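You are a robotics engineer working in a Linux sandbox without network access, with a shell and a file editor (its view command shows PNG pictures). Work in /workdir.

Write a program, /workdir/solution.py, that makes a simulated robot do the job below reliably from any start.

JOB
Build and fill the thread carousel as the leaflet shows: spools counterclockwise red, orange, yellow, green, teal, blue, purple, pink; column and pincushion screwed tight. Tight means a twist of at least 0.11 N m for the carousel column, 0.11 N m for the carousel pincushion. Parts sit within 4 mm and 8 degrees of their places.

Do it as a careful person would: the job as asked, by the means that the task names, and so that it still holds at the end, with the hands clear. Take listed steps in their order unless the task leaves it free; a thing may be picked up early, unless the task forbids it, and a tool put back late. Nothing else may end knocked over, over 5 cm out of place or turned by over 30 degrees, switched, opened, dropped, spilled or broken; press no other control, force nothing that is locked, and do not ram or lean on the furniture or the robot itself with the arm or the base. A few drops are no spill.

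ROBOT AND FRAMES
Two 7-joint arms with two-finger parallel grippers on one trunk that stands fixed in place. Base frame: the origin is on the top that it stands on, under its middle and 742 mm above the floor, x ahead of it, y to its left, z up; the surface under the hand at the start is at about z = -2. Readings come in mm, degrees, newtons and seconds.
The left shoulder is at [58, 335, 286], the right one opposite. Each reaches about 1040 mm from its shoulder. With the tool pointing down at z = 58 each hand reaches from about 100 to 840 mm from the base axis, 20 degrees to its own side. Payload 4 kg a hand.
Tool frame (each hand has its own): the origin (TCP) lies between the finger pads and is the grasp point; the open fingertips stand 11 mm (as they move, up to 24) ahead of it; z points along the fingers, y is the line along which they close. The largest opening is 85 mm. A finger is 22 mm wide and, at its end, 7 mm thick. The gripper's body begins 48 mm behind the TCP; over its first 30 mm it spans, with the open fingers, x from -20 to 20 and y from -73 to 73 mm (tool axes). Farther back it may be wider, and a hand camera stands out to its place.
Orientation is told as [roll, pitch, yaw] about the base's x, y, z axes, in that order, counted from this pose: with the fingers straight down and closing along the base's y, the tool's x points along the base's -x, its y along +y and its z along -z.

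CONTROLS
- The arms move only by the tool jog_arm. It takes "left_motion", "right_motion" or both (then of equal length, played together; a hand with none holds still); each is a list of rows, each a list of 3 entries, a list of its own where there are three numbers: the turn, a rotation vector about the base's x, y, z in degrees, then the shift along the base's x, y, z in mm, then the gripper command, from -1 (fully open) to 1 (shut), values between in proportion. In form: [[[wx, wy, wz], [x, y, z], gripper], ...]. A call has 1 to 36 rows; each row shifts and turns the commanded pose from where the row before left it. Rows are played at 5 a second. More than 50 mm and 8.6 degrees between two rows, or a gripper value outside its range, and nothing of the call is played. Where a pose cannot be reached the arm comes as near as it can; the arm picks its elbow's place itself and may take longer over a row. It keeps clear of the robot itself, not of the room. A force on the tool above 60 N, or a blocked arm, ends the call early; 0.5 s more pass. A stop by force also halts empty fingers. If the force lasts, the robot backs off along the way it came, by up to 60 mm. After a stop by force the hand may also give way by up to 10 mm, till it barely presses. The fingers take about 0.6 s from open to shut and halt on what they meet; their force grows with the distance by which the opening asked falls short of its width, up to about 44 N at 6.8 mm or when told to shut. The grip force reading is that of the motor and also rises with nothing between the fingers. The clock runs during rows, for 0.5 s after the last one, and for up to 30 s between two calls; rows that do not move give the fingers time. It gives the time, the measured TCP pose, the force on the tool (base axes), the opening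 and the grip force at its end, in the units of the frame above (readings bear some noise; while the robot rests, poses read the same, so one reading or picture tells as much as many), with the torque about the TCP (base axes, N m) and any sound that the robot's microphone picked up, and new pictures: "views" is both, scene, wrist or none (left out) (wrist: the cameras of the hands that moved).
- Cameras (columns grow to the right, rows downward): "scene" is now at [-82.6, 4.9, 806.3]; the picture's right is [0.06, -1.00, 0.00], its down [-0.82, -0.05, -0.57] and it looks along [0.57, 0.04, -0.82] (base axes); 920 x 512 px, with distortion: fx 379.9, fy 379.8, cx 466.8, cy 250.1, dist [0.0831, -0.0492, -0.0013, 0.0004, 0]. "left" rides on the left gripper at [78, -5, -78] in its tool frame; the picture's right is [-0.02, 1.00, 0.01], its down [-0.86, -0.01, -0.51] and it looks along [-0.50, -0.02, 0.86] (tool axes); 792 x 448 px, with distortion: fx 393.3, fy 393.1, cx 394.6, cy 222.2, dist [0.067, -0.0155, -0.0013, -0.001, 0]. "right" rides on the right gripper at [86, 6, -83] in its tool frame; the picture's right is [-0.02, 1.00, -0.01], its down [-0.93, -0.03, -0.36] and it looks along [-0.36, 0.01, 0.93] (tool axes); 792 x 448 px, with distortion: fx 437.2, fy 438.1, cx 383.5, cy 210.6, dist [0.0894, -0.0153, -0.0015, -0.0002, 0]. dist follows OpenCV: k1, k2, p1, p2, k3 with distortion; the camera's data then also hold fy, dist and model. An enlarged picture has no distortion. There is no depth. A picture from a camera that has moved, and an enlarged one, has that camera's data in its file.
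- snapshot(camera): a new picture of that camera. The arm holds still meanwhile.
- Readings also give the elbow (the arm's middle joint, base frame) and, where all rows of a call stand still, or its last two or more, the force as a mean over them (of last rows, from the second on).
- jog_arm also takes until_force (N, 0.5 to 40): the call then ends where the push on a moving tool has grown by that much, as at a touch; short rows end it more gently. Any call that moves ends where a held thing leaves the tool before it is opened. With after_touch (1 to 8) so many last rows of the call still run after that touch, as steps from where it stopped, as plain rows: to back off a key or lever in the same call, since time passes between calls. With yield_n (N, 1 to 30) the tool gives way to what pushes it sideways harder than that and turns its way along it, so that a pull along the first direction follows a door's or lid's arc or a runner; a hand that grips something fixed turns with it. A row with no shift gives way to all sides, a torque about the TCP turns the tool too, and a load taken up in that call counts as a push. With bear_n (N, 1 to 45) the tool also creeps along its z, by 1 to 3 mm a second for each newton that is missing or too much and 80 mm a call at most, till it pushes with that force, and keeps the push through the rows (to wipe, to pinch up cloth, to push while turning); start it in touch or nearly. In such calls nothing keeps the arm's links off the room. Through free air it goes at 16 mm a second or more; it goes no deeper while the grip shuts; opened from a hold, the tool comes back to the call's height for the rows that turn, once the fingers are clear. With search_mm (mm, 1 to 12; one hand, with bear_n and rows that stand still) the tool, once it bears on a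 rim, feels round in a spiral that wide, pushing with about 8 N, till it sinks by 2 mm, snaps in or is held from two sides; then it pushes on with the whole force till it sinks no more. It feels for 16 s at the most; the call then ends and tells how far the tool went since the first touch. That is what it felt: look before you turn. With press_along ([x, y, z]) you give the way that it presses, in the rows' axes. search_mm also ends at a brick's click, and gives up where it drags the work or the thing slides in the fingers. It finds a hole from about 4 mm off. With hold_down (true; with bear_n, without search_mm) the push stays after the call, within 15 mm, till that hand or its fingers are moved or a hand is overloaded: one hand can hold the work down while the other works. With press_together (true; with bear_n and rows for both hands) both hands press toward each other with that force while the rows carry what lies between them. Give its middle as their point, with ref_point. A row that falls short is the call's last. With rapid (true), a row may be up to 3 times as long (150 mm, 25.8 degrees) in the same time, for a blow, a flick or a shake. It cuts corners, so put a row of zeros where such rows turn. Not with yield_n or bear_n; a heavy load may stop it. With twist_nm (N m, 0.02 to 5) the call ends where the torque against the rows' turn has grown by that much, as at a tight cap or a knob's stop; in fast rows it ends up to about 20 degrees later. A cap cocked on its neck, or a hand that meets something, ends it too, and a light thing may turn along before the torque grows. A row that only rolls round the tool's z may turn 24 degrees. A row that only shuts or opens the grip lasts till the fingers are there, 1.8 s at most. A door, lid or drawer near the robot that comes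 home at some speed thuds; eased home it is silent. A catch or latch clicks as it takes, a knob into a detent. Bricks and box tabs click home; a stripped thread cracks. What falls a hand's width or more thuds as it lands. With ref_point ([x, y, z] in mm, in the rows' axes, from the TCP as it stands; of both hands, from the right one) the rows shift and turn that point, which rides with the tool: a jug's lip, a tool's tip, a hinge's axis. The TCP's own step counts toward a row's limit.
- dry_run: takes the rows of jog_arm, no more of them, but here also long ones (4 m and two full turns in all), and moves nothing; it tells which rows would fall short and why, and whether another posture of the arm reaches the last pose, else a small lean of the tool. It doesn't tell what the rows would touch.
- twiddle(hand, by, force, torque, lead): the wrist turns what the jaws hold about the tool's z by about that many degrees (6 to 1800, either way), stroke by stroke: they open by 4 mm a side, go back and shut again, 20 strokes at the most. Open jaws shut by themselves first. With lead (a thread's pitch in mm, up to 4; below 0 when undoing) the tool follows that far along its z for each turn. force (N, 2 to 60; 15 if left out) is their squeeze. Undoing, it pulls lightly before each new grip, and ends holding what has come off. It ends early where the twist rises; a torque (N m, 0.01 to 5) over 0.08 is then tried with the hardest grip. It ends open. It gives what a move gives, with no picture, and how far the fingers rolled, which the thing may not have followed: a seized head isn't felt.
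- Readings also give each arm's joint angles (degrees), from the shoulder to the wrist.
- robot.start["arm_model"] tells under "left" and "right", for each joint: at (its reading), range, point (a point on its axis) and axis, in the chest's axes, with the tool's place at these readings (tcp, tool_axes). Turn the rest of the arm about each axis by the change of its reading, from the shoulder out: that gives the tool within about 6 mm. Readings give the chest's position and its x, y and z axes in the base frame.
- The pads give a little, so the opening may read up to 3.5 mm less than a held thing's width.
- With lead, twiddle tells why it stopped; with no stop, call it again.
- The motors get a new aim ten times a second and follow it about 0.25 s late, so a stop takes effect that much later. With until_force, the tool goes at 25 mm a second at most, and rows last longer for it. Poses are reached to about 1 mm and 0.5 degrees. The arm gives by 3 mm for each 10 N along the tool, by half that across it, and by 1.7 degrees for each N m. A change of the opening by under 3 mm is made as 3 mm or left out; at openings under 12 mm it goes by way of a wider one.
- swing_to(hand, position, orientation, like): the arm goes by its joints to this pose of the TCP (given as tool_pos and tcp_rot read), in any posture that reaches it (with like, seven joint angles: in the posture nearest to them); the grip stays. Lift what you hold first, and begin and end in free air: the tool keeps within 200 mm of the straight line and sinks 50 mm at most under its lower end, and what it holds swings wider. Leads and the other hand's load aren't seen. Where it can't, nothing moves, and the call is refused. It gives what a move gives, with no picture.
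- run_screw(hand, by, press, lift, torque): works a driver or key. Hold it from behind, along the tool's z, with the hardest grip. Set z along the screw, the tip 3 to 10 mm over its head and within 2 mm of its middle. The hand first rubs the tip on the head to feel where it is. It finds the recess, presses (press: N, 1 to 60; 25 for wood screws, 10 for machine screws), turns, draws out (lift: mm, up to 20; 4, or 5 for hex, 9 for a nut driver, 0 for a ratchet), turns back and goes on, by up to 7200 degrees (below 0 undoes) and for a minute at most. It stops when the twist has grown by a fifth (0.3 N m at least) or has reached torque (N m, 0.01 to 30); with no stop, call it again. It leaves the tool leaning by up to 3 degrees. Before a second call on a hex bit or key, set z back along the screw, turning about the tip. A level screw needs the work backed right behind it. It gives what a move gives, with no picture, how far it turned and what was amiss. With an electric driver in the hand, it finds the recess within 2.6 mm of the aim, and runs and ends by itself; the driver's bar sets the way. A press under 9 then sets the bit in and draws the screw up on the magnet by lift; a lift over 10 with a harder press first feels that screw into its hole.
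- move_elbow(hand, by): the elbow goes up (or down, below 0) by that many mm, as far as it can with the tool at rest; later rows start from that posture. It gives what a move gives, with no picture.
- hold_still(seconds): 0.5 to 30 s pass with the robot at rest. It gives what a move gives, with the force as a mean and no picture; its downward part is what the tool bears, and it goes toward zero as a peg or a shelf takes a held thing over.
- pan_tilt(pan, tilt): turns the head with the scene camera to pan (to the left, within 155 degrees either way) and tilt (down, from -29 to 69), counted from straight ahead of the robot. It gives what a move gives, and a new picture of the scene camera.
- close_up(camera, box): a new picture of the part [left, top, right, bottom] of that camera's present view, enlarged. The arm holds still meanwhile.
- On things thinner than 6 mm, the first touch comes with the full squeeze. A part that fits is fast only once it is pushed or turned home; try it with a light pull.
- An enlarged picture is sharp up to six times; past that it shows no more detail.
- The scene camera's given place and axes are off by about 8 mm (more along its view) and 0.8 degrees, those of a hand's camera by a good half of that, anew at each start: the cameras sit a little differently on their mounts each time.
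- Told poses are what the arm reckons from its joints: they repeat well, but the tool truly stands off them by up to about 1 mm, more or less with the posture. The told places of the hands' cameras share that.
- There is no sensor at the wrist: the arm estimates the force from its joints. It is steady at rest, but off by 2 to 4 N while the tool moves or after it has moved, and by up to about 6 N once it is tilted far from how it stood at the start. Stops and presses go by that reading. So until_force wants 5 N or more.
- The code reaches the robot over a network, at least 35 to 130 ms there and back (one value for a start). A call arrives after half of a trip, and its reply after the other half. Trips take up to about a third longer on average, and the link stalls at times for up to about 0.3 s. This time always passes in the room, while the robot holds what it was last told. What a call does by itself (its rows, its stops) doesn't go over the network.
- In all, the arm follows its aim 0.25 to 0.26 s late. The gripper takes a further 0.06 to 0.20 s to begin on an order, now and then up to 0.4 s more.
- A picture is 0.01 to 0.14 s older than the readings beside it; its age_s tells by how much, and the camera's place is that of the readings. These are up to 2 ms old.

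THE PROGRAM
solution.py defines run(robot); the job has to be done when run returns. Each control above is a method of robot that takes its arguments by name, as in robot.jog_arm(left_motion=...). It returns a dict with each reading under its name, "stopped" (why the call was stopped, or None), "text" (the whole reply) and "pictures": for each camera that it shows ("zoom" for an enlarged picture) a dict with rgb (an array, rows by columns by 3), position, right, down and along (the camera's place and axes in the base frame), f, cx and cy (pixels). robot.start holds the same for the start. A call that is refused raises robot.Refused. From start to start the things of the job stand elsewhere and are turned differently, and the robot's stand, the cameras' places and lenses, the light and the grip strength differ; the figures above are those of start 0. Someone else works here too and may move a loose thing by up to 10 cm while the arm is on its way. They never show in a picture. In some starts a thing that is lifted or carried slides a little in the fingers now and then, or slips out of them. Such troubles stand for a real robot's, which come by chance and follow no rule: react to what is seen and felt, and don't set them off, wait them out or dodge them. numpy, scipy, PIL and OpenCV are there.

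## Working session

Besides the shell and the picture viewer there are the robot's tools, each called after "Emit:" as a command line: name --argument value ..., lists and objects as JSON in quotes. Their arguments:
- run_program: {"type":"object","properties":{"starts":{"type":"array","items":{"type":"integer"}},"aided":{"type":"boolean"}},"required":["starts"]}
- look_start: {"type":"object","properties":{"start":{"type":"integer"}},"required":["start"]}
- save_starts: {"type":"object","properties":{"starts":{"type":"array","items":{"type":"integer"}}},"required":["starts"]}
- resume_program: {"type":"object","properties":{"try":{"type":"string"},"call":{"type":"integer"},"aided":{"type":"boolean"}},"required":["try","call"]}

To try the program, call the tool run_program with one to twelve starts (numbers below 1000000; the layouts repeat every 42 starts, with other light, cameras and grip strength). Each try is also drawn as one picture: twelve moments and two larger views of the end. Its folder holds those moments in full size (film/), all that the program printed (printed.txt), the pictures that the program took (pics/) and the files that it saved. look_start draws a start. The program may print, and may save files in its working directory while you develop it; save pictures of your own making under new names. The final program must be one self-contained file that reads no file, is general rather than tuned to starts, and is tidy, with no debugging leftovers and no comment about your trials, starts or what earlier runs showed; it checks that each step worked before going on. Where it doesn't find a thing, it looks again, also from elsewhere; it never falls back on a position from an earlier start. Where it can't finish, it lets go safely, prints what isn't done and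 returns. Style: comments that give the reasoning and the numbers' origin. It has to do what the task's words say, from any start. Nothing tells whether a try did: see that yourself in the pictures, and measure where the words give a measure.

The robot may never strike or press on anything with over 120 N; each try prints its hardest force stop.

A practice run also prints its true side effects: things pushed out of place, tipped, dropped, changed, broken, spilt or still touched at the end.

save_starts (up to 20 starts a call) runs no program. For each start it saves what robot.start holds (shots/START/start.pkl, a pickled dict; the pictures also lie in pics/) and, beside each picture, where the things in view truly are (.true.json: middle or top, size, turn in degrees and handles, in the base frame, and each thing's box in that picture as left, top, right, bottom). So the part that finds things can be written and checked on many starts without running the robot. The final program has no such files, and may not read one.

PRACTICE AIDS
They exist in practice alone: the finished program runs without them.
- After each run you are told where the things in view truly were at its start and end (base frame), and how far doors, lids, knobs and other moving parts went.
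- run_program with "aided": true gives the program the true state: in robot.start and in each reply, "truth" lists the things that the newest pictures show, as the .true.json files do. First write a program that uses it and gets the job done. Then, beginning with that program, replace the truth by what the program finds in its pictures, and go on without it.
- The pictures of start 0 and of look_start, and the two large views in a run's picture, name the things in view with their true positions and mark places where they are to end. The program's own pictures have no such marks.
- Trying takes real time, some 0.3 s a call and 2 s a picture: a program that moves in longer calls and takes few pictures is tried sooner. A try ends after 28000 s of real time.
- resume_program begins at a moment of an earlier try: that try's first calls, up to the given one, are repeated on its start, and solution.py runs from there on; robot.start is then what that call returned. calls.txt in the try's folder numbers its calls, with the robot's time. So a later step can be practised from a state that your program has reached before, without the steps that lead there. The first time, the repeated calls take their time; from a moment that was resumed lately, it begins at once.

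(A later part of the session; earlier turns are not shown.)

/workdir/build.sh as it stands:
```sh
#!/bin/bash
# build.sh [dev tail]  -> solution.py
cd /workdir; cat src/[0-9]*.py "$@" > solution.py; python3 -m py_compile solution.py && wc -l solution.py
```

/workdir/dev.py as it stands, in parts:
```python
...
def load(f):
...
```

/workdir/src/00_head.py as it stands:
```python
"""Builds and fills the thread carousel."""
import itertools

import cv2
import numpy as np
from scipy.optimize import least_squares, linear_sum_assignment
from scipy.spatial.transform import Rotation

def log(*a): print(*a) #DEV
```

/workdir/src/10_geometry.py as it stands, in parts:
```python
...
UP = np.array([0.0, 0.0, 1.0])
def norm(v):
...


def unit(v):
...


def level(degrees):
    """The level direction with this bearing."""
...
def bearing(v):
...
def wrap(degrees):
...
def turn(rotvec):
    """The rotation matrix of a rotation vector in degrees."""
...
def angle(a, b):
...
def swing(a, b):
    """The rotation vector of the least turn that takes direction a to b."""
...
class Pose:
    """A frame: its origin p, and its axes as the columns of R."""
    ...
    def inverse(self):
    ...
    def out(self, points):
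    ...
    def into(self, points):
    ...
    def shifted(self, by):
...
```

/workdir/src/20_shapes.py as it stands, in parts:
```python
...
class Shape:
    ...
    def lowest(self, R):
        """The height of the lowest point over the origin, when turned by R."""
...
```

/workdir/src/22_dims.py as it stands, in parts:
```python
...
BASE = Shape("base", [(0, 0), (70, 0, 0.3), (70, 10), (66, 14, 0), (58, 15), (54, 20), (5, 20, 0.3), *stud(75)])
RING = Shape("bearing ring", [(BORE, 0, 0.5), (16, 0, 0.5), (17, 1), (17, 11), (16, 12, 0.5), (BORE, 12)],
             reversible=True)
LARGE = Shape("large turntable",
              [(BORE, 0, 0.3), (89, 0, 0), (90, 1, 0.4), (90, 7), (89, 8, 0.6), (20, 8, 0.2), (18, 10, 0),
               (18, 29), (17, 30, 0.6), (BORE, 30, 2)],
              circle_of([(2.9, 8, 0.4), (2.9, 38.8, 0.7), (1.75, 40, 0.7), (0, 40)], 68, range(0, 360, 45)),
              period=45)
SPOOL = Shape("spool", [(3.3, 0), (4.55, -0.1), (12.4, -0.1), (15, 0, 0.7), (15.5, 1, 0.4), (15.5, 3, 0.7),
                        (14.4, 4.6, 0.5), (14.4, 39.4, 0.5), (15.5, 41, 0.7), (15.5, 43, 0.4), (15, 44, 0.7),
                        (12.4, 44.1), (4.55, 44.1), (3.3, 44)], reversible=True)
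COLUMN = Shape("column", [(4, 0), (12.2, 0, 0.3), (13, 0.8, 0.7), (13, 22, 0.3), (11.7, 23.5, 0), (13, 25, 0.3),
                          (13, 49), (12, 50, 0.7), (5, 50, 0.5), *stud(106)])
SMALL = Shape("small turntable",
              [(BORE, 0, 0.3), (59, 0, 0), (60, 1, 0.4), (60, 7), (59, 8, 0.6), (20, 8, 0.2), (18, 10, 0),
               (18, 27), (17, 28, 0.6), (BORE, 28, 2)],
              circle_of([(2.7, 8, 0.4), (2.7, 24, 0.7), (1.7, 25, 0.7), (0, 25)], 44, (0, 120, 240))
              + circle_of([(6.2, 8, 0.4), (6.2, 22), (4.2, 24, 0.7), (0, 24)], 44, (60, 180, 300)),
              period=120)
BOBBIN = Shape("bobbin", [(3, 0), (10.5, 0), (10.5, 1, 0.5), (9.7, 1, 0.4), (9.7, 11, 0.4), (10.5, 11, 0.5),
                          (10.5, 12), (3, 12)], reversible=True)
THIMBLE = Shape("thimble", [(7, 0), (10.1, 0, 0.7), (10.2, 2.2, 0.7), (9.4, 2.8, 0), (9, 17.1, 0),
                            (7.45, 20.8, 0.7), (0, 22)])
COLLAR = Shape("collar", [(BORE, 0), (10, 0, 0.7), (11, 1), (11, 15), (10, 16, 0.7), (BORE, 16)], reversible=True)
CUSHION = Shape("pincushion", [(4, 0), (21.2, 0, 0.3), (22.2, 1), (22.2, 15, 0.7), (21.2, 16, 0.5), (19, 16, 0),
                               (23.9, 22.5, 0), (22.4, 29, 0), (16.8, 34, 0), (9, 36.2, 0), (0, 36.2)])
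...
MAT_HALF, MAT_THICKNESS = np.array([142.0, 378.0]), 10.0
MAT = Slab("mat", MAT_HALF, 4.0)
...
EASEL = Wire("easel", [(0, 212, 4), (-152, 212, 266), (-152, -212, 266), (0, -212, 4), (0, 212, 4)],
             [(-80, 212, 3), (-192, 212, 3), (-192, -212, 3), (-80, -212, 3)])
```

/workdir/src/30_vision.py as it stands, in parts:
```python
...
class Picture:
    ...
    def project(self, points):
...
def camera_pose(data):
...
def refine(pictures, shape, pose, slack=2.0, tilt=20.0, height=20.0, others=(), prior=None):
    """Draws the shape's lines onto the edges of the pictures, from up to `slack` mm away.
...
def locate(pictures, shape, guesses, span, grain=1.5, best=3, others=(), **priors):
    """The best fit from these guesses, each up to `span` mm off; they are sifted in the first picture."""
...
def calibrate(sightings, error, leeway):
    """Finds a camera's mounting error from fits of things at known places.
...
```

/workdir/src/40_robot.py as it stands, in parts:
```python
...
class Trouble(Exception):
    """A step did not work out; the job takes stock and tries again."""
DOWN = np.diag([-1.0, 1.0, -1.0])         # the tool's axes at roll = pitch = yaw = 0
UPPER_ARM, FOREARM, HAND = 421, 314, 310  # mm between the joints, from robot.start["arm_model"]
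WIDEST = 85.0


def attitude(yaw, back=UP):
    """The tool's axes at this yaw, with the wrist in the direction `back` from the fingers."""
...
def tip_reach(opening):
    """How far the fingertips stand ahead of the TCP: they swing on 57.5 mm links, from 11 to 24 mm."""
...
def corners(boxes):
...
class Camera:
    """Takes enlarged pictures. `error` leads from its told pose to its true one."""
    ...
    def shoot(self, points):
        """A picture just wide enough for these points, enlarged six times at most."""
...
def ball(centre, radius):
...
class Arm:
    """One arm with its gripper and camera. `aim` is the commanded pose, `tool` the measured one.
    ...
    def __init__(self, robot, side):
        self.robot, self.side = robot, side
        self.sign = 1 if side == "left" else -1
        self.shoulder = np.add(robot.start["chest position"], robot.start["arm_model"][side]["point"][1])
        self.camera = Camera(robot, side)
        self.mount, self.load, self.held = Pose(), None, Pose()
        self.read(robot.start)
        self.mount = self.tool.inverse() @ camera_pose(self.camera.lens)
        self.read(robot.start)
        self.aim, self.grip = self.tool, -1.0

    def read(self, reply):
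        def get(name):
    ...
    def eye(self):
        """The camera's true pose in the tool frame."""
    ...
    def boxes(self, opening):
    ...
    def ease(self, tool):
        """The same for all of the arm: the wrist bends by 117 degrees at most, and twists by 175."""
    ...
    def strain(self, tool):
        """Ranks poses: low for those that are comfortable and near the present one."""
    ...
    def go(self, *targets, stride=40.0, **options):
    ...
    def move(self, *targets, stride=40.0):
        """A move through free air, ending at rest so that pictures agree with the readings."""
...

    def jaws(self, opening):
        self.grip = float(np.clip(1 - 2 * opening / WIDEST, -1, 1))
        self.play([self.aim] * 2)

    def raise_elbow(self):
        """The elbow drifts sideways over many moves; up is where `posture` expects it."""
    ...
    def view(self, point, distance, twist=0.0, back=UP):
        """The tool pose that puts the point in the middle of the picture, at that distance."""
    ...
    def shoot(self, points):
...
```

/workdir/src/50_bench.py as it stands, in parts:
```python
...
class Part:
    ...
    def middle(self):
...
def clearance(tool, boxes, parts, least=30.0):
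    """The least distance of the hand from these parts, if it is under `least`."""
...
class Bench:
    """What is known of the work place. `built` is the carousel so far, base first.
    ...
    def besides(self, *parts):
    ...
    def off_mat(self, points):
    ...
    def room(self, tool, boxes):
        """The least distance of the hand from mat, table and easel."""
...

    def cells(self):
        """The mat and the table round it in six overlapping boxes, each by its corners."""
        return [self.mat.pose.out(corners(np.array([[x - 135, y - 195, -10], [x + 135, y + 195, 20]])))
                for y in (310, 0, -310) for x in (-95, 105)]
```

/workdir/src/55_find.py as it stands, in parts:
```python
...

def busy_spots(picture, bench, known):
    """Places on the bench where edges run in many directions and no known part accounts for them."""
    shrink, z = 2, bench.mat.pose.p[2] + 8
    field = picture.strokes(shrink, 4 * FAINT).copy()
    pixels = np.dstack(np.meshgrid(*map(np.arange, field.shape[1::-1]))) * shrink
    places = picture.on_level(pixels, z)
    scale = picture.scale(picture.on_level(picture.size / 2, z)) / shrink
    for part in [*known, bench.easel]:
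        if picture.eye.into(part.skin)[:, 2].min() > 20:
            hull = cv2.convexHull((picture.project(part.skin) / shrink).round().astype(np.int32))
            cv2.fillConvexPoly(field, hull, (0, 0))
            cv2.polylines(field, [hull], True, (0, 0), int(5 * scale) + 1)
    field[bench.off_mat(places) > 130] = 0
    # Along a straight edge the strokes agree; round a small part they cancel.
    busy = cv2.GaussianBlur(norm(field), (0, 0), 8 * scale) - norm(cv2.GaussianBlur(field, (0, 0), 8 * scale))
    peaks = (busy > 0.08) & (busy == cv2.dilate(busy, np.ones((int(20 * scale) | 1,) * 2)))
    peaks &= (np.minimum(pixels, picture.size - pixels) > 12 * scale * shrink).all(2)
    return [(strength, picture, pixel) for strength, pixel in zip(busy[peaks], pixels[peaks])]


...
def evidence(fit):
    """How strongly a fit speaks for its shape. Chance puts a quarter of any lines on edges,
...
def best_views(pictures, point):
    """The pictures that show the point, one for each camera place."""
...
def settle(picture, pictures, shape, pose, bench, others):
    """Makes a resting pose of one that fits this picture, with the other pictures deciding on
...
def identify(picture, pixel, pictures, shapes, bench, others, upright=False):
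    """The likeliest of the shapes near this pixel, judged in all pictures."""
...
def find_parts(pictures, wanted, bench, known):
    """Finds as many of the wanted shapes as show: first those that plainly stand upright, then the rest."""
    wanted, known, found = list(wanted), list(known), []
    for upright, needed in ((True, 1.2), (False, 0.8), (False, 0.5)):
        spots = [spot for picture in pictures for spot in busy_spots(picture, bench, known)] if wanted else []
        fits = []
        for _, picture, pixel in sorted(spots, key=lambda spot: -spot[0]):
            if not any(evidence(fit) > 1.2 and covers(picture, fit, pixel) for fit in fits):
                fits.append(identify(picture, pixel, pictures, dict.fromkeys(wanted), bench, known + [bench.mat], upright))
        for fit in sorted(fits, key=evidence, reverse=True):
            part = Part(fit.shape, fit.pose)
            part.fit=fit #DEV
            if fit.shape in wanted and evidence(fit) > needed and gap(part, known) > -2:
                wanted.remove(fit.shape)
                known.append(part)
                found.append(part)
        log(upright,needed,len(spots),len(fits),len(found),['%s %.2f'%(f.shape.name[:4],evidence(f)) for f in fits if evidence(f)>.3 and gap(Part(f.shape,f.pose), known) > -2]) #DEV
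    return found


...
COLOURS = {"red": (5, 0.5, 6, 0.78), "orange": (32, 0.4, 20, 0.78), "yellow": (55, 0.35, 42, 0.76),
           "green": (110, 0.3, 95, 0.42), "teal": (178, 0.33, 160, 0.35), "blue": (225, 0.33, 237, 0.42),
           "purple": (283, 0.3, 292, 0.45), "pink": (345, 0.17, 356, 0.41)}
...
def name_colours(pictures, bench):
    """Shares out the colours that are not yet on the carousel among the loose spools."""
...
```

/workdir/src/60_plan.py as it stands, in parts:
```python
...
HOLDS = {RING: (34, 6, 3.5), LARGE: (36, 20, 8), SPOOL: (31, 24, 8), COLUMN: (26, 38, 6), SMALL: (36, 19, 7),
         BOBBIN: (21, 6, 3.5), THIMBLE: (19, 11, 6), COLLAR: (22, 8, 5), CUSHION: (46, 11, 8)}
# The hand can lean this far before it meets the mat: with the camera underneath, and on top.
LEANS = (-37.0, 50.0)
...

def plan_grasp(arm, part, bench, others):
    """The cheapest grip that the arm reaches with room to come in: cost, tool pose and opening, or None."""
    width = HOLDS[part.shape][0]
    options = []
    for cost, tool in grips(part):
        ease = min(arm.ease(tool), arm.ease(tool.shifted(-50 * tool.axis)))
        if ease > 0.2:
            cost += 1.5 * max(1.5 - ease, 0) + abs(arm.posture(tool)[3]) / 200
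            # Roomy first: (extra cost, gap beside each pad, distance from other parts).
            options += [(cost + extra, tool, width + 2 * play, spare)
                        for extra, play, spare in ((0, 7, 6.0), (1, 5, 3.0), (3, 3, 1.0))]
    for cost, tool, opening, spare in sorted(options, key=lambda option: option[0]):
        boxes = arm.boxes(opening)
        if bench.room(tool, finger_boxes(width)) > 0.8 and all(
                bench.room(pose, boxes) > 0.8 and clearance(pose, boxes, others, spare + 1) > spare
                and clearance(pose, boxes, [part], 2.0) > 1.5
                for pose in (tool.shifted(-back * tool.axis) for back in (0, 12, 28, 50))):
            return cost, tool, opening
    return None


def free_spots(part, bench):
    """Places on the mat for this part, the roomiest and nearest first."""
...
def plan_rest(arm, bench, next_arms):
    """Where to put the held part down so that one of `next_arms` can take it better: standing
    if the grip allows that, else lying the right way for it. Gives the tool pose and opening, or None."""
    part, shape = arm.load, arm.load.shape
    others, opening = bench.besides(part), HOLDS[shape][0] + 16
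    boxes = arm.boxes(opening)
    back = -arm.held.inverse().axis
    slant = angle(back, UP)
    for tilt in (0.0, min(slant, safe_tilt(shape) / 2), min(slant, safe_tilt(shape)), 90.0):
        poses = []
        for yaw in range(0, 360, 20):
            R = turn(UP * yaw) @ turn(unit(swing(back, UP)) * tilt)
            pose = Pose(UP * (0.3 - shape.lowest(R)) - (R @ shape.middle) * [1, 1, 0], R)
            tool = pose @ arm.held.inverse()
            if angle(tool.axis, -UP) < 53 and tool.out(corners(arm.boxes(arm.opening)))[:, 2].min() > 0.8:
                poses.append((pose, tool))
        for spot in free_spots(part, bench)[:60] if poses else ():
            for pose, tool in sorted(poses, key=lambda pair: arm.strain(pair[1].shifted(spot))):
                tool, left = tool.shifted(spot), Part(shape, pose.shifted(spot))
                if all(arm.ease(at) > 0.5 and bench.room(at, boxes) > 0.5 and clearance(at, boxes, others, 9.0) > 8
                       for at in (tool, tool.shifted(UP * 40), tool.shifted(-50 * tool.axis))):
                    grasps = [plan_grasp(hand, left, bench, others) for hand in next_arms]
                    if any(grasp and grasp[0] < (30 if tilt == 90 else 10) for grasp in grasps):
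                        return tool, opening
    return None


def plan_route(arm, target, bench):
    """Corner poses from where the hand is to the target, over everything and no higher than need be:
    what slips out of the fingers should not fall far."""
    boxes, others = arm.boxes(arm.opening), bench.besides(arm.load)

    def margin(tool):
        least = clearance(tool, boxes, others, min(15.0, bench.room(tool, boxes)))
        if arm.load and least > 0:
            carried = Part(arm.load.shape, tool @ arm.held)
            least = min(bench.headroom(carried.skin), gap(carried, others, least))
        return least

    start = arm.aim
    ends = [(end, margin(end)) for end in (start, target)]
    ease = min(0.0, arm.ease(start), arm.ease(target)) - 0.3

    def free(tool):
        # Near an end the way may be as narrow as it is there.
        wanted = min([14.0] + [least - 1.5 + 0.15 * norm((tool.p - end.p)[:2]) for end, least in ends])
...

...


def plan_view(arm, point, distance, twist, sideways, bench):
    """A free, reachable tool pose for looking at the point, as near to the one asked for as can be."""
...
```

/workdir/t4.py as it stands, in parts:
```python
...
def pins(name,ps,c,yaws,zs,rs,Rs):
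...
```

```bash
cd /workdir && python3 - <<'E'
s=open('src/60_plan.py').read()
a=s.index("# The hand can lean");b=s.index("def plan_grasp")
s=s[:a]+'''MOST_LEAN = 53.0  # degrees; beyond this the wrist comes down to the mat


def rests(arm, shape, held):
    """The poses, on a floor at the origin, in which a part held like this can be let go so that it ends
    on its foot. If the hand needs the room, it may be tilted up to 25 degrees short of toppling."""
    back = -held.inverse().axis
    most = np.clip(np.degrees(np.arctan2(2 * shape.radius, shape.height)) - 25, 0, angle(back, UP))
    hand = corners(arm.boxes(HOLDS[shape][0]))
    poses = [resting(shape, turn(unit(swing(back, UP)) * tilt)) for tilt in (0, most / 2, most)]
    return [pose for pose in poses if angle(pose.R @ back, UP) < MOST_LEAN
            and (pose @ held.inverse()).out(hand)[:, 2].min() > 1.0]


def resting(shape, R):
    return Pose(UP * (0.3 - shape.lowest(R)) - (R @ shape.middle) * [1, 1, 0], R)


def grips(arm, part):
    """Tool poses that would hold the part, each with a cost. A grip along its axis costs under 10,
    a slanted one from which it can be stood up under 30; with the rest it can only be laid elsewhere."""
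    width, spot, depth = HOLDS[part.shape]
    tilt = part.pose.tilt if part.pose.tilt > 3 else 0.0
    R = turn(UP * bearing(part.pose.axis)) @ turn([0, tilt, 0])
    frames = [Pose(part.pose.out(UP * spot) - R[:, 2] * spot, R @ turn(UP * roll)) for roll in range(0, 360, 10)]
    slants = [0] + [sign * s for s in (10, 20, 30, 38, 45, 52, 60, 75, 90, 105, 120) for sign in (1, -1)]
    offsets = itertools.product((0, 3, -3, 6, -6), (0, 1.5, 3, 5)) if tilt else [(0, 0)]
    for (aside, shallow), slant in itertools.product(offsets, slants):
        grip = Pose(UP * spot, turn([0, slant, 0]) @ DOWN) @ Pose([aside, 0, depth - shallow - tip_reach(width)])
        tools = [tool for tool in (frame @ grip for frame in frames)
                 if -tool.R[2, 2] > np.cos(np.radians(MOST_LEAN)) and abs(tool.R[2, 1]) < (0.1 if slant else 0.55)]
        if tools and shallow < depth:
            upright = rests(arm, part.shape, grip.inverse())
            cost = (0 if not slant else 10 + (abs(slant) + upright[0].tilt) / 10 if upright
                    else 30 + abs(abs(slant) - 90) / 10)
            yield from ((cost + abs(aside) / 3 + shallow / 2 + 2 * abs(tool.R[2, 1]), tool) for tool in tools)


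'''+s[b:]
s=s.replace("in grips(part)","in grips(arm, part)")
a=s.index("    back = -arm.held.inverse().axis");b=s.index("def plan_route")
s=s[:a]+'''    lying = resting(shape, turn(unit(swing(-arm.held.inverse().axis, UP)) * 90))
    for rest in rests(arm, shape, arm.held) + [lying]:
        turned = [Pose(R=turn(UP * yaw)) @ rest @ arm.held.inverse() for yaw in range(0, 360, 20)]
        for spot in free_spots(part, bench)[:60]:
            for tool in sorted((tool.shifted(spot) for tool in turned), key=arm.strain):
                if all(arm.ease(at) > 0.5 and bench.room(at, boxes) > 0.5 and clearance(at, boxes, others, 9.0) > 8
                       for at in (tool, tool.shifted(UP * 40), tool.shifted(-50 * tool.axis))):
                    grasps = [plan_grasp(hand, Part(shape, tool @ arm.held), bench, others) for hand in next_arms]
                    if any(grasp and grasp[0] < (30 if rest is lying else 10) for grasp in grasps):
                        return tool, opening
                    if rest is not lying:
                        break
    return None


'''+s[b:]
open('src/60_plan.py','w').write(s)
E
cat > src/70_job.py <<'E'

# ---------------------------------------------------------------- the job

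# The leaflet's steps: the part, its colour, the part that it goes on, and where its foot sits on that.
STEPS = ([(RING, None, BASE, UP * 20), (LARGE, None, BASE, UP * 32)]
         + [(SPOOL, colour, LARGE, level(45 * i) * 68 + UP * 8) for i, colour in enumerate(COLOURS)]
         + [(COLUMN, None, BASE, UP * 63), (SMALL, None, COLUMN, UP * 50)]
         + [(BOBBIN, None, SMALL, level(b) * 44 + UP * 8) for b in (0, 120, 240)]
         + [(THIMBLE, None, SMALL, level(b) * 44 + UP * 8) for b in (60, 180, 300)]
         + [(COLLAR, None, COLUMN, UP * 78), (CUSHION, None, COLUMN, UP * 94)])


class Worker:
    """Moves the arms over the bench, and keeps what is known of it up to date."""

    def __init__(self, robot):
        self.robot = robot
        self.arms = [Arm(robot, "left"), Arm(robot, "right")]
        self.head = Camera(robot, "scene")
        self.bench = None
        self.active = None

    def travel(self, arm, target):
        """One arm works at a time; the other waits beside the mat, out of the head's view."""
        if self.active is not arm:
            self.park()
            self.active = arm
        arm.move(*plan_route(arm, target, self.bench))

    def park(self):
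        if self.active:
            self.active.move(*plan_route(self.active, self.active.home, self.bench))
            self.active.raise_elbow()
            self.active = None

    def nearer_arm(self, point):
        return min(self.arms, key=lambda arm: norm(point - arm.shoulder))

    def look(self, arm, points, distance, twist=0.0, sideways=0.0):
        self.travel(arm, plan_view(arm, points.mean(0), distance, twist, sideways, self.bench))
        return arm.shoot(points)

    def get_ready(self):
        """Finds base, mat and easel, and works out how the three cameras truly sit."""
        for arm in self.arms:
            arm.move(arm.aim.shifted(UP * max(arm.home.p[2] - arm.aim.p[2], 0)), arm.home)
            arm.raise_elbow()
        for pan in (0, 20, -20):
            self.head.told = camera_pose(self.robot.pan_tilt(pan=pan, tilt=55)["pictures"]["scene"])
            wide = self.head.shoot(corners([[100, -500, 0], [740, 560, 0]]) @ turn(UP * pan).T)
            base = find_large(wide, BASE, MAT_THICKNESS)
            if base.score > 0.4:
                break
        else:
            raise Trouble("the base is not in view")
        base = Part(BASE, Pose(base.pose.p))
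        self.bench = Bench(*find_furniture(wide, base.pose.p[2]), base)
        discs = [Part(shape, find_large(wide, shape, base.pose.p[2]).pose) for shape in (LARGE, SMALL)]
        closer = [self.head.shoot(ball(part.middle, part.shape.reach + 15)) for part in [base] + discs]
        seen = [(picture, relocate([picture], part, 8, 20)) for picture, part in zip(closer, [base] + discs)]
        sightings = []
        for arm in self.arms:
            before = base.pose
            self.calibrate_hand(arm, base)
            for disc, sighting in zip(discs, seen[1:]):
                disc.pose = disc.pose.shifted(base.pose.p - before.p)
                if self.nearer_arm(disc.middle) is arm:
                    fit = relocate([self.look(arm, ball(disc.middle, disc.shape.reach + 25), 280)], disc, 25, 8)
                    log(disc, fit.score, sighting[1].score, fit.pose.p) #DEV
                    sightings += [(*sighting, fit.pose)] * (min(fit.score, sighting[1].score) > 0.35)
        # The head's camera is set right by the large parts, where the hands have seen them.
        self.head.error, _, miss = calibrate([(*seen[0], base.pose)] + sightings, Pose(), 0.01)
        log("head", self.head.error.p, miss) #DEV
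        wide.eye = wide.told @ self.head.error
        self.bench = Bench(*find_furniture(wide, base.pose.p[2]), base)

    def calibrate_hand(self, arm, base):
        """The base, seen from six sides, gives both its own place and the camera's error."""
        views = [(-90, 250, 0), (-30, 230, -0.45), (0, 320, 0), (0, 230, 0), (30, 230, 0.45), (90, 250, 0)]
        for _ in range(3):
            pictures = [self.look(arm, ball(base.pose.out(UP * 25), 95), distance, twist, sideways)
                        for twist, distance, sideways in views]
            fits = [relocate([picture], base, 35, 25) for picture in pictures]
            error, place = arm.camera.error, base.pose
            for _ in range(2):
                good = [(picture, fit, place) for picture, fit in zip(pictures, fits) if fit.score > 0.4]
                if len(good) < 5:
                    break
                error, shift, miss = calibrate(good, error, 50.0)
                place = place.shifted(shift)
                fits = [refine([picture], BASE, place, 1.0, 0.3, 0.5) for picture in pictures]
            else:
                log(arm.side, error.p, place.p, miss) #DEV
                if miss < 0.4:
                    arm.camera.error, base.pose = error, place
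                    return
            fit = relocate([self.look(arm, ball(base.middle, 200), 380)], base, 120, 10)
            base.pose = Pose(fit.pose.p) if fit.score > 0.4 else base.pose
        raise Trouble(f"the {arm.side} camera's views of the base do not agree")

    def survey(self):
        """Finds all loose parts, in the head's pictures and in those of a hand from the other side."""
        bench = self.bench
        wanted = [step[0] for step in STEPS[len(bench.built) - 1:]]
        bench.loose = None
        self.park()
        pictures = [self.head.shoot(cell) for cell in bench.cells()]
        wide = self.head.shoot(np.vstack(bench.cells()))
        for twist in (0, 70, -70):
            for cell in bench.cells():
                arm = self.nearer_arm(cell.mean(0))
                if arm.opening < WIDEST - 5:
                    arm.jaws(WIDEST)
                pictures.append(self.look(arm, cell, 310, twist - bearing(cell.mean(0) - arm.shoulder)))
            discs = [find_large(wide, shape, bench.mat.pose.p[2], pictures) for shape in wanted if shape.period]
            found = [Part(fit.shape, fit.pose) for fit in discs if fit.score > 0.3]
            found += find_parts(pictures, [shape for shape in wanted if not shape.period], bench, bench.built + found)
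            if len(found) == len(wanted):
                break
        bench.loose = found
        name_colours(pictures, bench)
        for part in found:
            bench.orient(part)
        log("survey", len(found), "/", len(wanted), "; ".join(f"{p} {p.middle.round()} t{p.pose.tilt:.0f} e{evidence(p.fit):.1f}" for p in found if hasattr(p, 'fit') and (p.pose.tilt > 3 or evidence(p.fit) < 1)), "margin", min([(round(p.margin, 2), p.colour) for p in found if p.colour], default=0)) #DEV
        keep_all("survey", [wide] + pictures, bench) #DEV

E
python3 - <<'E'
s=open('/workdir/src/55_find.py').read()
s=s.replace('''def busy_spots(''','''def relocate(pictures, part, span, depth, others=()):
    """Finds an upright part again, up to `span` mm aside and `depth` higher or lower."""
    guesses = [part.pose.shifted(UP * z) for z in np.linspace(-depth, depth, 2 * int(depth / 4) + 1) if depth >= 4]
    return locate(pictures, part.shape, guesses or [part.pose], span, others=others, tilt=3.0, height=depth)


def find_large(wide, shape, z, pictures=()):
    """Finds the base or a turntable anywhere in the wide picture: first its disc, then its pins."""
    guesses = [Pose([x, y, z]) for x in range(350, 700, 100) for y in range(-500, 501, 100)]
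    disc = locate([wide], shape, guesses, 60, best=1, tilt=3.0, height=3.0).pose
    guesses = [Pose(disc.p, disc.R @ turn(UP * yaw)) for yaw in range(0, shape.period or 1, 3)]
    return locate([wide, *best_views(pictures, disc.p)], shape, guesses, 10, tilt=10.0, height=3.0)


def find_furniture(wide, z):
    """The mat and the leaflet's easel, given the height of the mat."""
    found = []
    for wire, height, ahead, aside, yaws in ((MAT, z, (420, 600), (-140, 200), range(-14, 15)),
                                             (EASEL, z - MAT_THICKNESS, (190, 400), (-140, 160), range(-26, 27, 2))):
        guesses = [Pose([x, y, height], turn(UP * yaw))
                   for x in range(*ahead, 40) for y in range(*aside, 45) for yaw in yaws]
        fit = locate([wide], wire, guesses, 25, 2.5, 5, tilt=0.01, height=0.01)
        if fit.score < 0.15:
            raise Trouble(f"the {wire.name} is not in view")
        log(wire.name, round(fit.score, 2), fit.pose.p) #DEV
        found.append(Part(wire, fit.pose))
    return found


def busy_spots(''')
s=s.replace("        log(upright,","        0 and log(upright,")
open('/workdir/src/55_find.py','w').write(s)
s=open('/workdir/src/50_bench.py').read()
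s=s.replace('''    def cells(''','''    def orient(self, part):
        """Of two like ends, the top is the upper one or, on a part that toppled off the mat, the outer one."""
        axis = part.pose.axis
        outward = self.off_mat(part.middle + axis) - self.off_mat(part.middle)
        if part.shape.reversible and axis[2] + 0.4 * outward < 0:
            part.pose = part.pose @ Pose(UP * part.shape.height, DOWN)

    def cells(''')
open('/workdir/src/50_bench.py','w').write(s)
s=open('/workdir/src/40_robot.py').read()
s=s.replace('''        self.sign = 1 if side == "left" else -1
''','''        self.home = Pose([400, 500 if side == "left" else -500, 300], attitude(180))
''')
open('/workdir/src/40_robot.py','w').write(s)
E
```

```text
(no output)
```

```bash
cd /workdir && cat > src/75_handle.py <<'E'

class Handler(Worker):
    """Takes parts up, whatever way they lie."""

    def inspect(self, arm, part):
        """A close look at a part and its neighbours: anything may have been moved since the survey."""
        bench, shape = self.bench, part.shape
        plain = part.pose.tilt < 3 and bench.off_mat(part.middle) < -shape.radius / 2
        pictures = [self.look(arm, ball(part.middle, shape.reach + 40), 170 + shape.reach, twist, sideways)
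                    for twist, sideways in ([(0, 0)] if plain else [(-30, -0.3), (30, 0.3)])]
        others, picture = bench.besides(part) + [bench.mat], pictures[-1]
        fit = locate(pictures[::-1], shape, [part.pose], 10, 1.0, others=others, tilt=10.0, height=2.0)
        if not shape.period:
            fit = settle(picture, pictures, shape, fit.pose, bench, others)
            if not plain or evidence(fit) < 1.0:
                anew = identify(picture, picture.project(part.middle), pictures, [shape], bench, others)
                fit = max(fit, anew, key=evidence)
        log(f"inspect {part} {fit.score:.2f} moved {fit.pose.out(shape.middle) - part.middle} tilt {fit.pose.tilt:.0f}", level=2) #DEV
        keep_all(f"inspect {part}", pictures, bench, fit=(shape.name, fit.pose.p, fit.pose.R)) #DEV
        # A like part nearby is not this one.
        if evidence(fit) < 0.5 or norm(fit.pose.out(shape.middle) - part.middle) > 15:
            raise Trouble(f"the {part} is not where it was")
        part.pose = fit.pose
        bench.orient(part)

    def choose(self, parts):
        """Of these parts and both arms, the pair with the cheapest grasp, or None."""
        pairs = [(grasp[0] + 1.5 * (arm is not self.active) + norm(part.middle - arm.shoulder) / 150, arm, part)
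                 for part in parts for arm in self.arms
                 if (grasp := plan_grasp(arm, part, self.bench, self.bench.besides(part)))]
        return min(pairs, key=lambda pair: pair[0])[1:] if pairs else None

    def pick(self, arm, part):
        """Takes the part and lifts it. Tells whether it is held along its axis."""
        bench, shape = self.bench, part.shape
        self.inspect(arm, part)
        grasp = plan_grasp(arm, part, bench, bench.besides(part))
        if not grasp:
            raise Trouble(f"there is no room to take the {part}")
        cost, tool, opening = grasp
        arm.jaws(opening)
        back = tip_reach(opening) - tool.into(part.skin)[:, 2].min() + 14
        self.travel(arm, tool.shifted(-back * tool.axis))
        # A last look, from just above it.
        picture = arm.shoot(ball(part.middle, shape.reach + 12))
        fit = locate([picture], shape, [part.pose], 8, 0.8, others=bench.besides(part), tilt=1.0, height=0.3)
        moved = fit.pose.out(shape.middle) - part.middle
        log(f"pick {part} {arm.side} cost {cost:.1f} open {opening} score {fit.score:.2f} moved {moved}", level=2) #DEV
        keep_all(f"pick {part}", [picture], bench, fit=(shape.name, fit.pose.p, fit.pose.R)) #DEV
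        if fit.score < 0.25 or norm(moved) > 4:
            raise Trouble(f"the {part} is not where it was")
        tool, part.pose = tool.shifted(moved), part.pose.shifted(moved)
        if not arm.feel(tool):
            arm.move(arm.aim.shifted(-back * tool.axis))
            raise Trouble(f"the fingers met something on the way to the {part}")
        arm.jaws(0)
        log(f"   grip {arm.opening} at {arm.tool.p - tool.p} F {arm.force}", level=2) #DEV
        # The pads give, so the opening reads up to 3.5 mm under the width.
        if not -5.5 < arm.opening - HOLDS[shape][0] < 3:
            arm.jaws(opening)
            arm.move(arm.aim.shifted(-back * tool.axis))
            raise Trouble(f"the fingers did not close on the {part}")
        arm.load, arm.held = part, arm.tool.inverse() @ part.pose
        arm.move(arm.aim.shifted(UP * 18), stride=8.0)
        return cost < 10

    def gauge(self, arm):
        """Sees how the part sits in the fingers, where it may have slid or swung."""
        part = arm.load
        picture = arm.shoot(ball(part.middle, part.shape.reach + 8))
        # The pads hold it in their middle.
        centred = part.pose.shifted(-arm.tool.R[:, 1] * arm.tool.into(part.middle)[1])
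        guesses = [centred.turned(arm.tool.R[:, 1] * swung, part.middle).shifted(UP * slid)
                   for swung in (0, -6, 6, -14, 14) for slid in (0, -3, 3, -7, -12)]
        fit = locate([picture], part.shape, guesses, 6, 0.7, 4, tilt=8.0, height=4.0)
        held = arm.tool.inverse() @ fit.pose
        log(f"   gauge {fit.score:.2f} foot {held.p} change {held.p - arm.held.p} lean {swing(-UP, held.axis)[:2]}", level=2) #DEV
        keep_all(f"gauge {part}", [picture], self.bench, fit=(part.shape.name, fit.pose.p, fit.pose.R), tool=(arm.tool.p, arm.tool.R)) #DEV
        if fit.score > 0.25:
            arm.held, part.pose = held, fit.pose

    def let_go(self, arm, opening):
        """Opens the fingers and draws them back until they are clear of the part."""
        part, arm.load = arm.load, None
        arm.jaws(opening)
        back = tip_reach(opening) - arm.tool.into(part.skin)[:, 2].min() + 16
        arm.move(arm.aim.shifted(-back * arm.aim.axis), stride=12.0)

    def put_down(self, arm, next_arms):
        self.gauge(arm)
        rest = plan_rest(arm, self.bench, next_arms)
        if not rest:
            raise Trouble(f"there is no room on the mat for the {arm.load}")
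        tool, opening = rest
        log(f"put down {arm.load} at {(tool @ arm.held).p} tilt {(tool @ arm.held).tilt:.0f} tool {tool.axis}") #DEV
        self.travel(arm, tool.shifted(UP * 16))
        arm.feel(tool)
        log(f"   at {arm.tool.p - tool.p} F {arm.force} joints {arm.joints}", level=2) #DEV
        self.let_go(arm, opening)

    def make_room(self, part):
        """Moves the nearest neighbour that can be taken away from this part."""
        for other in sorted(set(self.bench.loose) - {part}, key=lambda other: part.distance(other.skin).min())[:3]:
            if chosen := self.choose([other]):
                self.pick(*chosen)
                return self.put_down(chosen[0], self.arms)
        raise Trouble(f"the {part} is hemmed in")

E
cat > src/80_build.py <<'E'

class Builder(Handler):
    """Puts the carousel together."""

    @property
    def deck(self):
        """The topmost large part of the carousel. It shows best where the axis and the pins are."""
        return [part for part in self.bench.built if part.shape.radius > 30][-1]

    def seat(self, index):
        """Where the foot of this step's part belongs."""
        _, _, host, offset = STEPS[index]
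        return next(part for part in self.bench.built if part.shape is host).pose.out(offset)

    def sight(self, pictures, hiding=()):
        """Finds the carousel anew: it may have been shifted, and its turntables spin."""
        bench, deck = self.bench, self.deck
        others = bench.besides(deck) + list(hiding)
        level_pose = Pose(deck.pose.p + UP * (bench.mat.pose.p[2] - bench.built[0].pose.p[2]),
                          turn(UP * bearing(deck.pose.R[:, 0])))
        half = deck.shape.period / 2
        guesses = [level_pose.turned(UP * yaw, level_pose.p) for yaw in np.arange(-half, half + 1, 1.5)]
        fit = locate(pictures, deck.shape, guesses, 10, 1.0, others=others, tilt=0.7, height=1.0)
        shift = fit.pose.out(deck.shape.middle) - deck.middle
        log(f"   sight {deck} {fit.score:.2f} shift {shift} spin {wrap(bearing(fit.pose.R[:, 0]) - bearing(deck.pose.R[:, 0])):.1f} tilt {fit.pose.tilt:.1f}", level=2) #DEV
        keep_all("sight", pictures, bench, fit=(deck.shape.name, fit.pose.p, fit.pose.R)) #DEV
        if fit.score < 0.25:
            raise Trouble("the carousel is not where it was")
        deck.pose = fit.pose
        for index, part in enumerate(bench.built):
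            if part is not deck:
                part.pose = Pose(self.seat(index - 1), part.pose.R) if index else part.pose.shifted(shift)

    def plan_mount(self, arm, shape, seat, held):
        """The tool pose that seats a part held like this, and the opening for letting go, or None."""
        others, width = self.bench.besides(arm.load), HOLDS[shape][0]
        best, most = None, -np.inf
        for yaw, play in itertools.product(range(0, 360, 10), (5, 3.5)):
            tool = Pose(seat, turn(UP * yaw)) @ held.inverse()
            ease = min(arm.ease(tool), arm.ease(tool.shifted(UP * (self.entry(shape) + 15))))
            if ease > 0:
                boxes = arm.boxes(width + 2 * play)
                free = clearance(tool, boxes, others, min(7.0, self.bench.room(tool, boxes)))
                merit = free + play + 2 * min(ease, 1.5) - arm.strain(tool) / 2
                if free > 1 and merit > most:
                    best, most = (tool, width + 2 * play), merit
        return best

    @staticmethod
    def entry(shape):
        """How far over its seat a part's foot meets the tip of its pin."""
        return {RING: 55, LARGE: 43, SPOOL: 32, COLUMN: 12, SMALL: 56,
                BOBBIN: 17, THIMBLE: 16, COLLAR: 28, CUSHION: 12}[shape]

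    def slip_on(self, arm, index):
        """Lowers the held part over its pin. Gives the opening for letting go."""
        part, shape = arm.load, arm.load.shape
        entry = self.entry(shape)
        for attempt in range(4):
            plan = self.plan_mount(arm, shape, self.seat(index), arm.held)
            if not plan:
                raise Trouble(f"the {arm.side} hand cannot seat the {part}")
            tool, opening = plan
            if shape.period:
                self.travel(arm, tool.shifted(UP * (entry + 12)))
            else:
                # Held a little aside, the part leaves the pin in view. One camera sees both, so its errors cancel.
                self.travel(arm, tool.shifted(UP * (entry + 15) - tool.R[:, 0] * (shape.radius + 2)))
                self.sight([arm.shoot(ball(self.deck.middle, self.deck.shape.radius))])
            self.gauge(arm)
            upright = part.pose.turned(swing(part.pose.axis, UP), part.pose.p)
            tool = Pose(self.seat(index), upright.R) @ arm.held.inverse()
            self.travel(arm, tool.shifted(UP * (entry + 9)))
            arm.trim(tool.shifted(UP * (entry + 3)))
            log(f"   over {arm.tool.p - tool.p} F {arm.force}", level=2) #DEV
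            depth = arm.tool.p[2] - tool.p[2]
            if shape in SCREWED:
                return opening
            arm.feel(arm.aim.shifted(-UP * depth), slow=7.0)
            short = arm.tool.p[2] - tool.p[2]
            log(f"   down {arm.tool.p - tool.p} F {arm.force} {arm.reply['stopped']}", level=2) #DEV
            if short < 3:
                return opening
            log(f"JAM {part} {short:.1f}") #DEV
            arm.move(arm.aim.shifted(UP * (entry + 10 - short)), stride=8.0)
        raise Trouble(f"the {part} does not go on")

    def is_seated(self, arm, part, index):
        """Looks at the seat, from above it and if need be from elsewhere."""
        points = ball(self.deck.middle + UP * 15, self.deck.shape.radius)
        for twist in (None, 60, -60):
            picture = arm.shoot(points) if twist is None else self.look(arm, points, 230, twist)
            self.sight([picture])
            seat = Pose(self.seat(index), part.pose.R)
            fit = locate([picture], part.shape, [seat], 3, 0.8, others=self.bench.built, tilt=5.0, height=2.0)
            off = fit.pose.p - seat.p
            log(f"   seated {fit.score:.2f} off {off} tilt {fit.pose.tilt:.1f}", level=2) #DEV
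            if fit.score > 0.3 and norm(off) < 3 and fit.pose.tilt < 6:
                part.pose = Pose(seat.p, turn(UP * bearing(fit.pose.R[:, 0])))
                return True
        return False

    def fetch(self, index):
        """Gets a part for this step into a hand that can seat it, setting it up or passing it on as need be."""
        shape, colour, _, _ = STEPS[index]
        _, spot, depth = HOLDS[shape]
        held = Pose(UP * (spot - depth + tip_reach(HOLDS[shape][0])), DOWN)
        able = [arm for arm in self.arms if self.plan_mount(arm, shape, self.seat(index), held)]
        for _ in range(8):
            parts = [part for part in self.bench.loose if (part.shape, part.colour) == (shape, colour)]
            if not parts or not able:
                raise Trouble(f"no {colour or 'such'} {shape.name} is in view and in reach")
            chosen = self.choose(parts)
            if not chosen:
                self.make_room(parts[0])
                continue
            arm, part = chosen
            if shape.period:
                # A turntable in the hand hides the spindle, so the hand looks at that first.
                points = ball(self.deck.middle, self.deck.shape.reach)
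                self.sight([self.look(arm, points, 260, twist) for twist in (-70, 70)])
            if self.pick(arm, part) and arm in able:
                return arm
            self.put_down(arm, able)
        raise Trouble(f"the {shape.name} would not stand up")

    def clear_round_base(self):
        """What would be left under the large turntable's rim, or close beside it, is moved out first."""
        for part in list(self.bench.loose):
            apart = norm((part.middle - self.bench.built[0].pose.p)[:2])
            if apart < LARGE.radius + max(part.shape.radius + 6, 32) and part.shape is not LARGE:
                if not self.choose([part]):
                    self.make_room(part)
                if chosen := self.choose([part]):
                    self.pick(*chosen)
                    self.put_down(chosen[0], self.arms)

    def do_step(self, index):
        if STEPS[index][0] is LARGE:
            self.clear_round_base()
        arm = self.fetch(index)
        part = arm.load
        opening = self.slip_on(arm, index)
        if part.shape in SCREWED:
            self.screw(arm, index)
        self.let_go(arm, opening)
        if not self.is_seated(arm, part, index):
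            raise Trouble(f"the {part} is not on its seat")
        self.bench.loose.remove(part)
        self.bench.built.append(part)

    def screw(self, arm, index):
        checkpoint(self, "screw") #DEV
        raise SystemExit

    def build(self):
        while len(self.bench.built) <= len(STEPS):
            index = len(self.bench.built) - 1
            if self.bench.loose is None:
                self.survey()
            checkpoint(self, index) #DEV
            self.do_step(index)


SCREWED = (COLUMN, CUSHION)
E
python3 - <<'E'
s=open('/workdir/src/40_robot.py').read()
s=s.replace('''    def jaws(''','''    def feel(self, target, slow=0.0):
        """A straight move that ends at a touch. Its first `slow` mm and its last 3 are crept,
        as a stop comes a quarter of a second late. Tells whether the tool got within 2.5 mm."""
        length = norm(target.p - self.aim.p)
        marks = [0.0]
        while marks[-1] < length:
            marks.append(marks[-1] + (4.5 if slow <= marks[-1] < length - 7 else 1.5))
        self.play([target.shifted(unit(self.aim.p - target.p) * max(length - mark, 0)) for mark in marks],
                  until_force=TOUCH)
        return norm(self.tool.p - target.p) < 2.5

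    def trim(self, target):
        """Comes down to the target in three steps, taking out the millimetre by which the joints stick."""
        for share in (1 / 3, 1 / 2, 1):
            miss = target.p - self.tool.p
            self.play([Pose(self.aim.p + miss * [0.8, 0.8, share], target.R)])

    def jaws(''').replace('''WIDEST = 85.0
''','''WIDEST = 85.0
TOUCH = 9.0                               # N; the force reading wanders by up to 4 N in a move
''')
open('/workdir/src/40_robot.py','w').write(s)
s=open('/workdir/src/00_head.py').read().replace("def log(*a): print(*a) #DEV","def log(*a, level=1): print(*a) #DEV")
open('/workdir/src/00_head.py','w').write(s)
E
cat > devlib.py <<'E'

import pickle,time,traceback,os
np.set_printoptions(precision=1,suppress=True,linewidth=170)
_LOGF=open('log.txt','w');_PICF=open('pics.pkl','wb')
class Proxy:
    def __init__(s,r): s.r=r;s.n=0;s.t=0;s.start=r.start;s.Refused=r.Refused
    def __getattr__(s,k):
        f=getattr(s.r,k)
        def g(**a):
            s.n+=1;out=f(**a);s.t=out.get('time',s.t)
            if out.get('stopped') or 'out of reach' in out['text'] and k!='move_elbow': log('   !',k,out.get('stopped'),[l for l in out['text'].split('\n') if 'reach' in l or 'sound' in l],level=2)
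            elif 'sound' in out['text'] or 'heard' in out['text']: log('   sound',[l for l in out['text'].split('\n') if 'sound' in l or 'heard' in l],level=2)
            return out
        return g
PX=None
def log(*a,level=1):
    print(f'[{PX.n} {PX.t:.0f}s]',*a,file=_LOGF,flush=True)
    if level<=SHOW: print(f'[{PX.n}]',*a)
SHOW=0
def keep_all(tag,pics,bench,**k):
    st=[(p.shape.name,p.pose.p,p.pose.R,p.colour) for p in [bench.mat,bench.easel]+bench.parts]
    pickle.dump(dict(tag=tag,n=PX.n,nbuilt=len(bench.built),state=st,pics=[dict(tag=tag,png=cv2.imencode('.png',p.rgb)[1],cov=cv2.imencode('.png',p.covered)[1],f=p.f,centre=p.centre,told=(p.told.p,p.told.R),eye=(p.eye.p,p.eye.R)) for p in pics],**k),_PICF);_PICF.flush()
SHAPES={s.name:s for s in(BASE,RING,LARGE,SPOOL,COLUMN,SMALL,BOBBIN,THIMBLE,COLLAR,CUSHION,MAT,EASEL)}
class _P(pickle.Pickler):
    def persistent_id(s,o):
        if isinstance(o,Proxy): return 'robot'
        if isinstance(o,(Shape,Wire)): return o.name
        if isinstance(o,type) and globals().get(o.__name__) is o and o.__name__!='Rotation': return '#'+o.__name__
class _U(pickle.Unpickler):
    def persistent_load(s,k): return PX if k=='robot' else globals()[k[1:]] if k[0]=='#' else SHAPES[k]
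def checkpoint(job,name):
    log('checkpoint',name,level=2)
    with open(f'state_{PX.n}.pkl','wb') as f:_P(f).dump(job)
def restore(path):
    PX.n=int(path.split('_')[-1][:-4]);return _U(open(path,'rb')).load()
E
cat > tail_full.py <<'E'
def run(robot):
    global PX
    PX=Proxy(robot)
    job=Builder(PX)
    try:
        job.get_ready();job.build()
    except BaseException: log(traceback.format_exc()[-700:],level=0)
E
./build.sh devlib.py tail_full.py
```

```text
1562 solution.py
```

Emit:
run_program --starts '[7]' --aided true

```text
start 7: the program ran to its end; ended at 33 s after 12 calls; force stops 0; side effects: none; picture: runs/010_start7/film.png
truly, at the start (base frame, mm): carousel base middle [477.0, 79.0, 42.0], turned 92.0 degrees; bearing ring middle [597.0, -284.0, 10.0], turned 7.0 degrees; large turntable middle [413.0, -236.0, 24.0], turned 139.0 degrees; carousel spool middle [483.0, 336.0, 26.0], turned 58.0 degrees; carousel spool middle [514.0, 432.0, 26.0], turned 64.0 degrees; carousel spool middle [341.0, 292.0, 26.0], turned -90.0 degrees; carousel spool middle [619.0, 51.0, 26.0], turned 75.0 degrees; carousel spool middle [569.0, 274.0, 26.0], turned 31.0 degrees; carousel spool middle [487.0, 278.0, 26.0], turned 54.0 degrees; carousel spool middle [454.0, 237.0, 26.0], turned 62.0 degrees; carousel spool middle [520.0, 217.0, 26.0], turned 109.0 degrees; small turntable middle [365.0, 367.0, 18.0], turned 46.0 degrees; carousel bobbin middle [501.0, -55.0, 10.0], turned 138.0 degrees; carousel thimble middle [624.0, 95.0, 15.0], turned 113.0 degrees; carousel bobbin middle [404.0, -105.0, 10.0], turned -6.0 degrees; carousel thimble middle [452.0, 186.0, 15.0], turned -152.0 degrees
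truly, at the end (base frame, mm): carousel base middle [477.0, 79.0, 42.0], turned 92.0 degrees; bearing ring middle [597.0, -284.0, 10.0], turned 7.0 degrees; large turntable middle [413.0, -236.0, 24.0], turned 139.0 degrees; carousel spool middle [483.0, 336.0, 26.0], turned 58.0 degrees; carousel spool middle [514.0, 432.0, 26.0], turned 64.0 degrees; carousel spool middle [341.0, 292.0, 26.0], turned -90.0 degrees; carousel spool middle [619.0, 51.0, 26.0], turned 75.0 degrees; carousel spool middle [569.0, 274.0, 26.0], turned 31.0 degrees; carousel spool middle [487.0, 278.0, 26.0], turned 54.0 degrees; carousel spool middle [454.0, 237.0, 26.0], turned 62.0 degrees; carousel spool middle [520.0, 217.0, 26.0], turned 109.0 degrees; small turntable middle [365.0, 367.0, 18.0], turned 46.0 degrees; carousel bobbin middle [501.0, -55.0, 10.0], turned 138.0 degrees; carousel thimble middle [624.0, 95.0, 15.0], turned 113.0 degrees; carousel bobbin middle [404.0, -105.0, 10.0], turned -6.0 degrees; carousel thimble middle [452.0, 186.0, 15.0], turned -152.0 degrees
[12] ose.out(UP * 25), 95), distance, twist, sideways)
                ~~~~~~~~~^^^^^^^^^^^^^^^^^^^^^^^^^^^^^^^^^^^^^^^^^^^^^^^^^^^^^^^^^^^^^^^^^^
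  File "solution.py", line 1161, in look
    self.travel(arm, plan_view(arm, points.mean(0), distance, twist, sideways, self.bench))
    ~~~~~~~~~~~^^^^^^^^^^^^^^^^^^^^^^^^^^^^^^^^^^^^^^^^^^^^^^^^^^^^^^^^^^^^^^^^^^^^^^^^^^^^
  File "solution.py", line 1149, in travel
    arm.move(*plan_route(arm, target, self.bench))
    ~~~~~~~~^^^^^^^^^^^^^^^^^^^^^^^^^^^^^^^^^^^^^^
  File "solution.py", line 660, in move
    raise Trouble(f"the {self.side} hand did not get to {targets[-1].p.round()}")
<run_path>.Trouble: the left hand did not get to [500.   2. 166.]
```

```bash
cd /workdir && cat runs/010_start7/log.txt | head -5; tail -3 runs/010_start7/calls.txt | cut -c1-600; wc -l src/*
```

```text
[6 19s] mat 0.35 [493.9  70.9   9.7]
[6 19s] easel 0.5 [301.  -36.9  -0.3]
[12 33s]    ! jog_arm None ['left hand out of reach, approached as far as the arm can: row 3 (row 3: joint 1 at its end (1 is at the shoulder); short by 2.0 mm and 3.0 degrees)']
[12 33s] ose.out(UP * 25), 95), distance, twist, sideways)
                ~~~~~~~~~^^^^^^^^^^^^^^^^^^^^^^^^^^^^^^^^^^^^^^^^^^^^^^^^^^^^^^^^^^^^^^^^^^
10 31.9 s jog_arm
11 32.0 s close_up
12 33.2 s jog_arm
    9 src/00_head.py
   84 src/10_geometry.py
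  134 src/20_shapes.py
   37 src/22_dims.py
  221 src/30_vision.py
  215 src/40_robot.py
   99 src/50_bench.py
  184 src/55_find.py
  138 src/60_plan.py
  126 src/70_job.py
  108 src/75_handle.py
  165 src/80_build.py
 1520 total
```

```bash
cd /workdir && python3 - <<'E'
import pickle,numpy as np
np.set_printoptions(precision=2,suppress=True,linewidth=170)
S=pickle.load(open('shots/7/start.pkl','rb'))
for h in('left','right'):
    m=S['arm_model'][h]
    for k in m: print(h,k,np.array(m[k]).round(2).tolist())
for s in range(20):
    S=pickle.load(open(f'shots/{s}/start.pkl','rb'));print(s,S['left_joint angles'],S['right_joint angles'])
E
```

```text
left at [133.09, -41.14, 68.68, 95.25, 38.48, 99.69, 117.06]
left range [[-175.0, 175.0], [-126.0, 126.0], [-175.0, 175.0], [2.0, 145.0], [-175.0, 175.0], [-117.0, 117.0], [-175.0, 175.0]]
left point [[60.0, 330.0, -128.3], [63.9, 326.3, 0.0], [163.1, 423.0, 158.5], [252.9, 522.4, 320.8], [342.0, 338.0, 360.0], [389.5, 245.0, 378.0], [389.5, 244.9, 210.5]]
left axis [[0.0, 0.0, -1.0], [0.73, -0.68, 0.0], [0.45, 0.48, 0.75], [0.74, 0.26, -0.61], [0.45, -0.88, 0.17], [0.89, 0.46, 0.0], [0.0, -0.0, -1.0]]Traceback (most recent call last):
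  File "<stdin>", line 6, in <module>
numpy._core._exceptions._UFuncOutputCastingError: Cannot cast ufunc 'multiply' output from dtype('float64') to dtype('bool') with casting rule 'same_kind'
```

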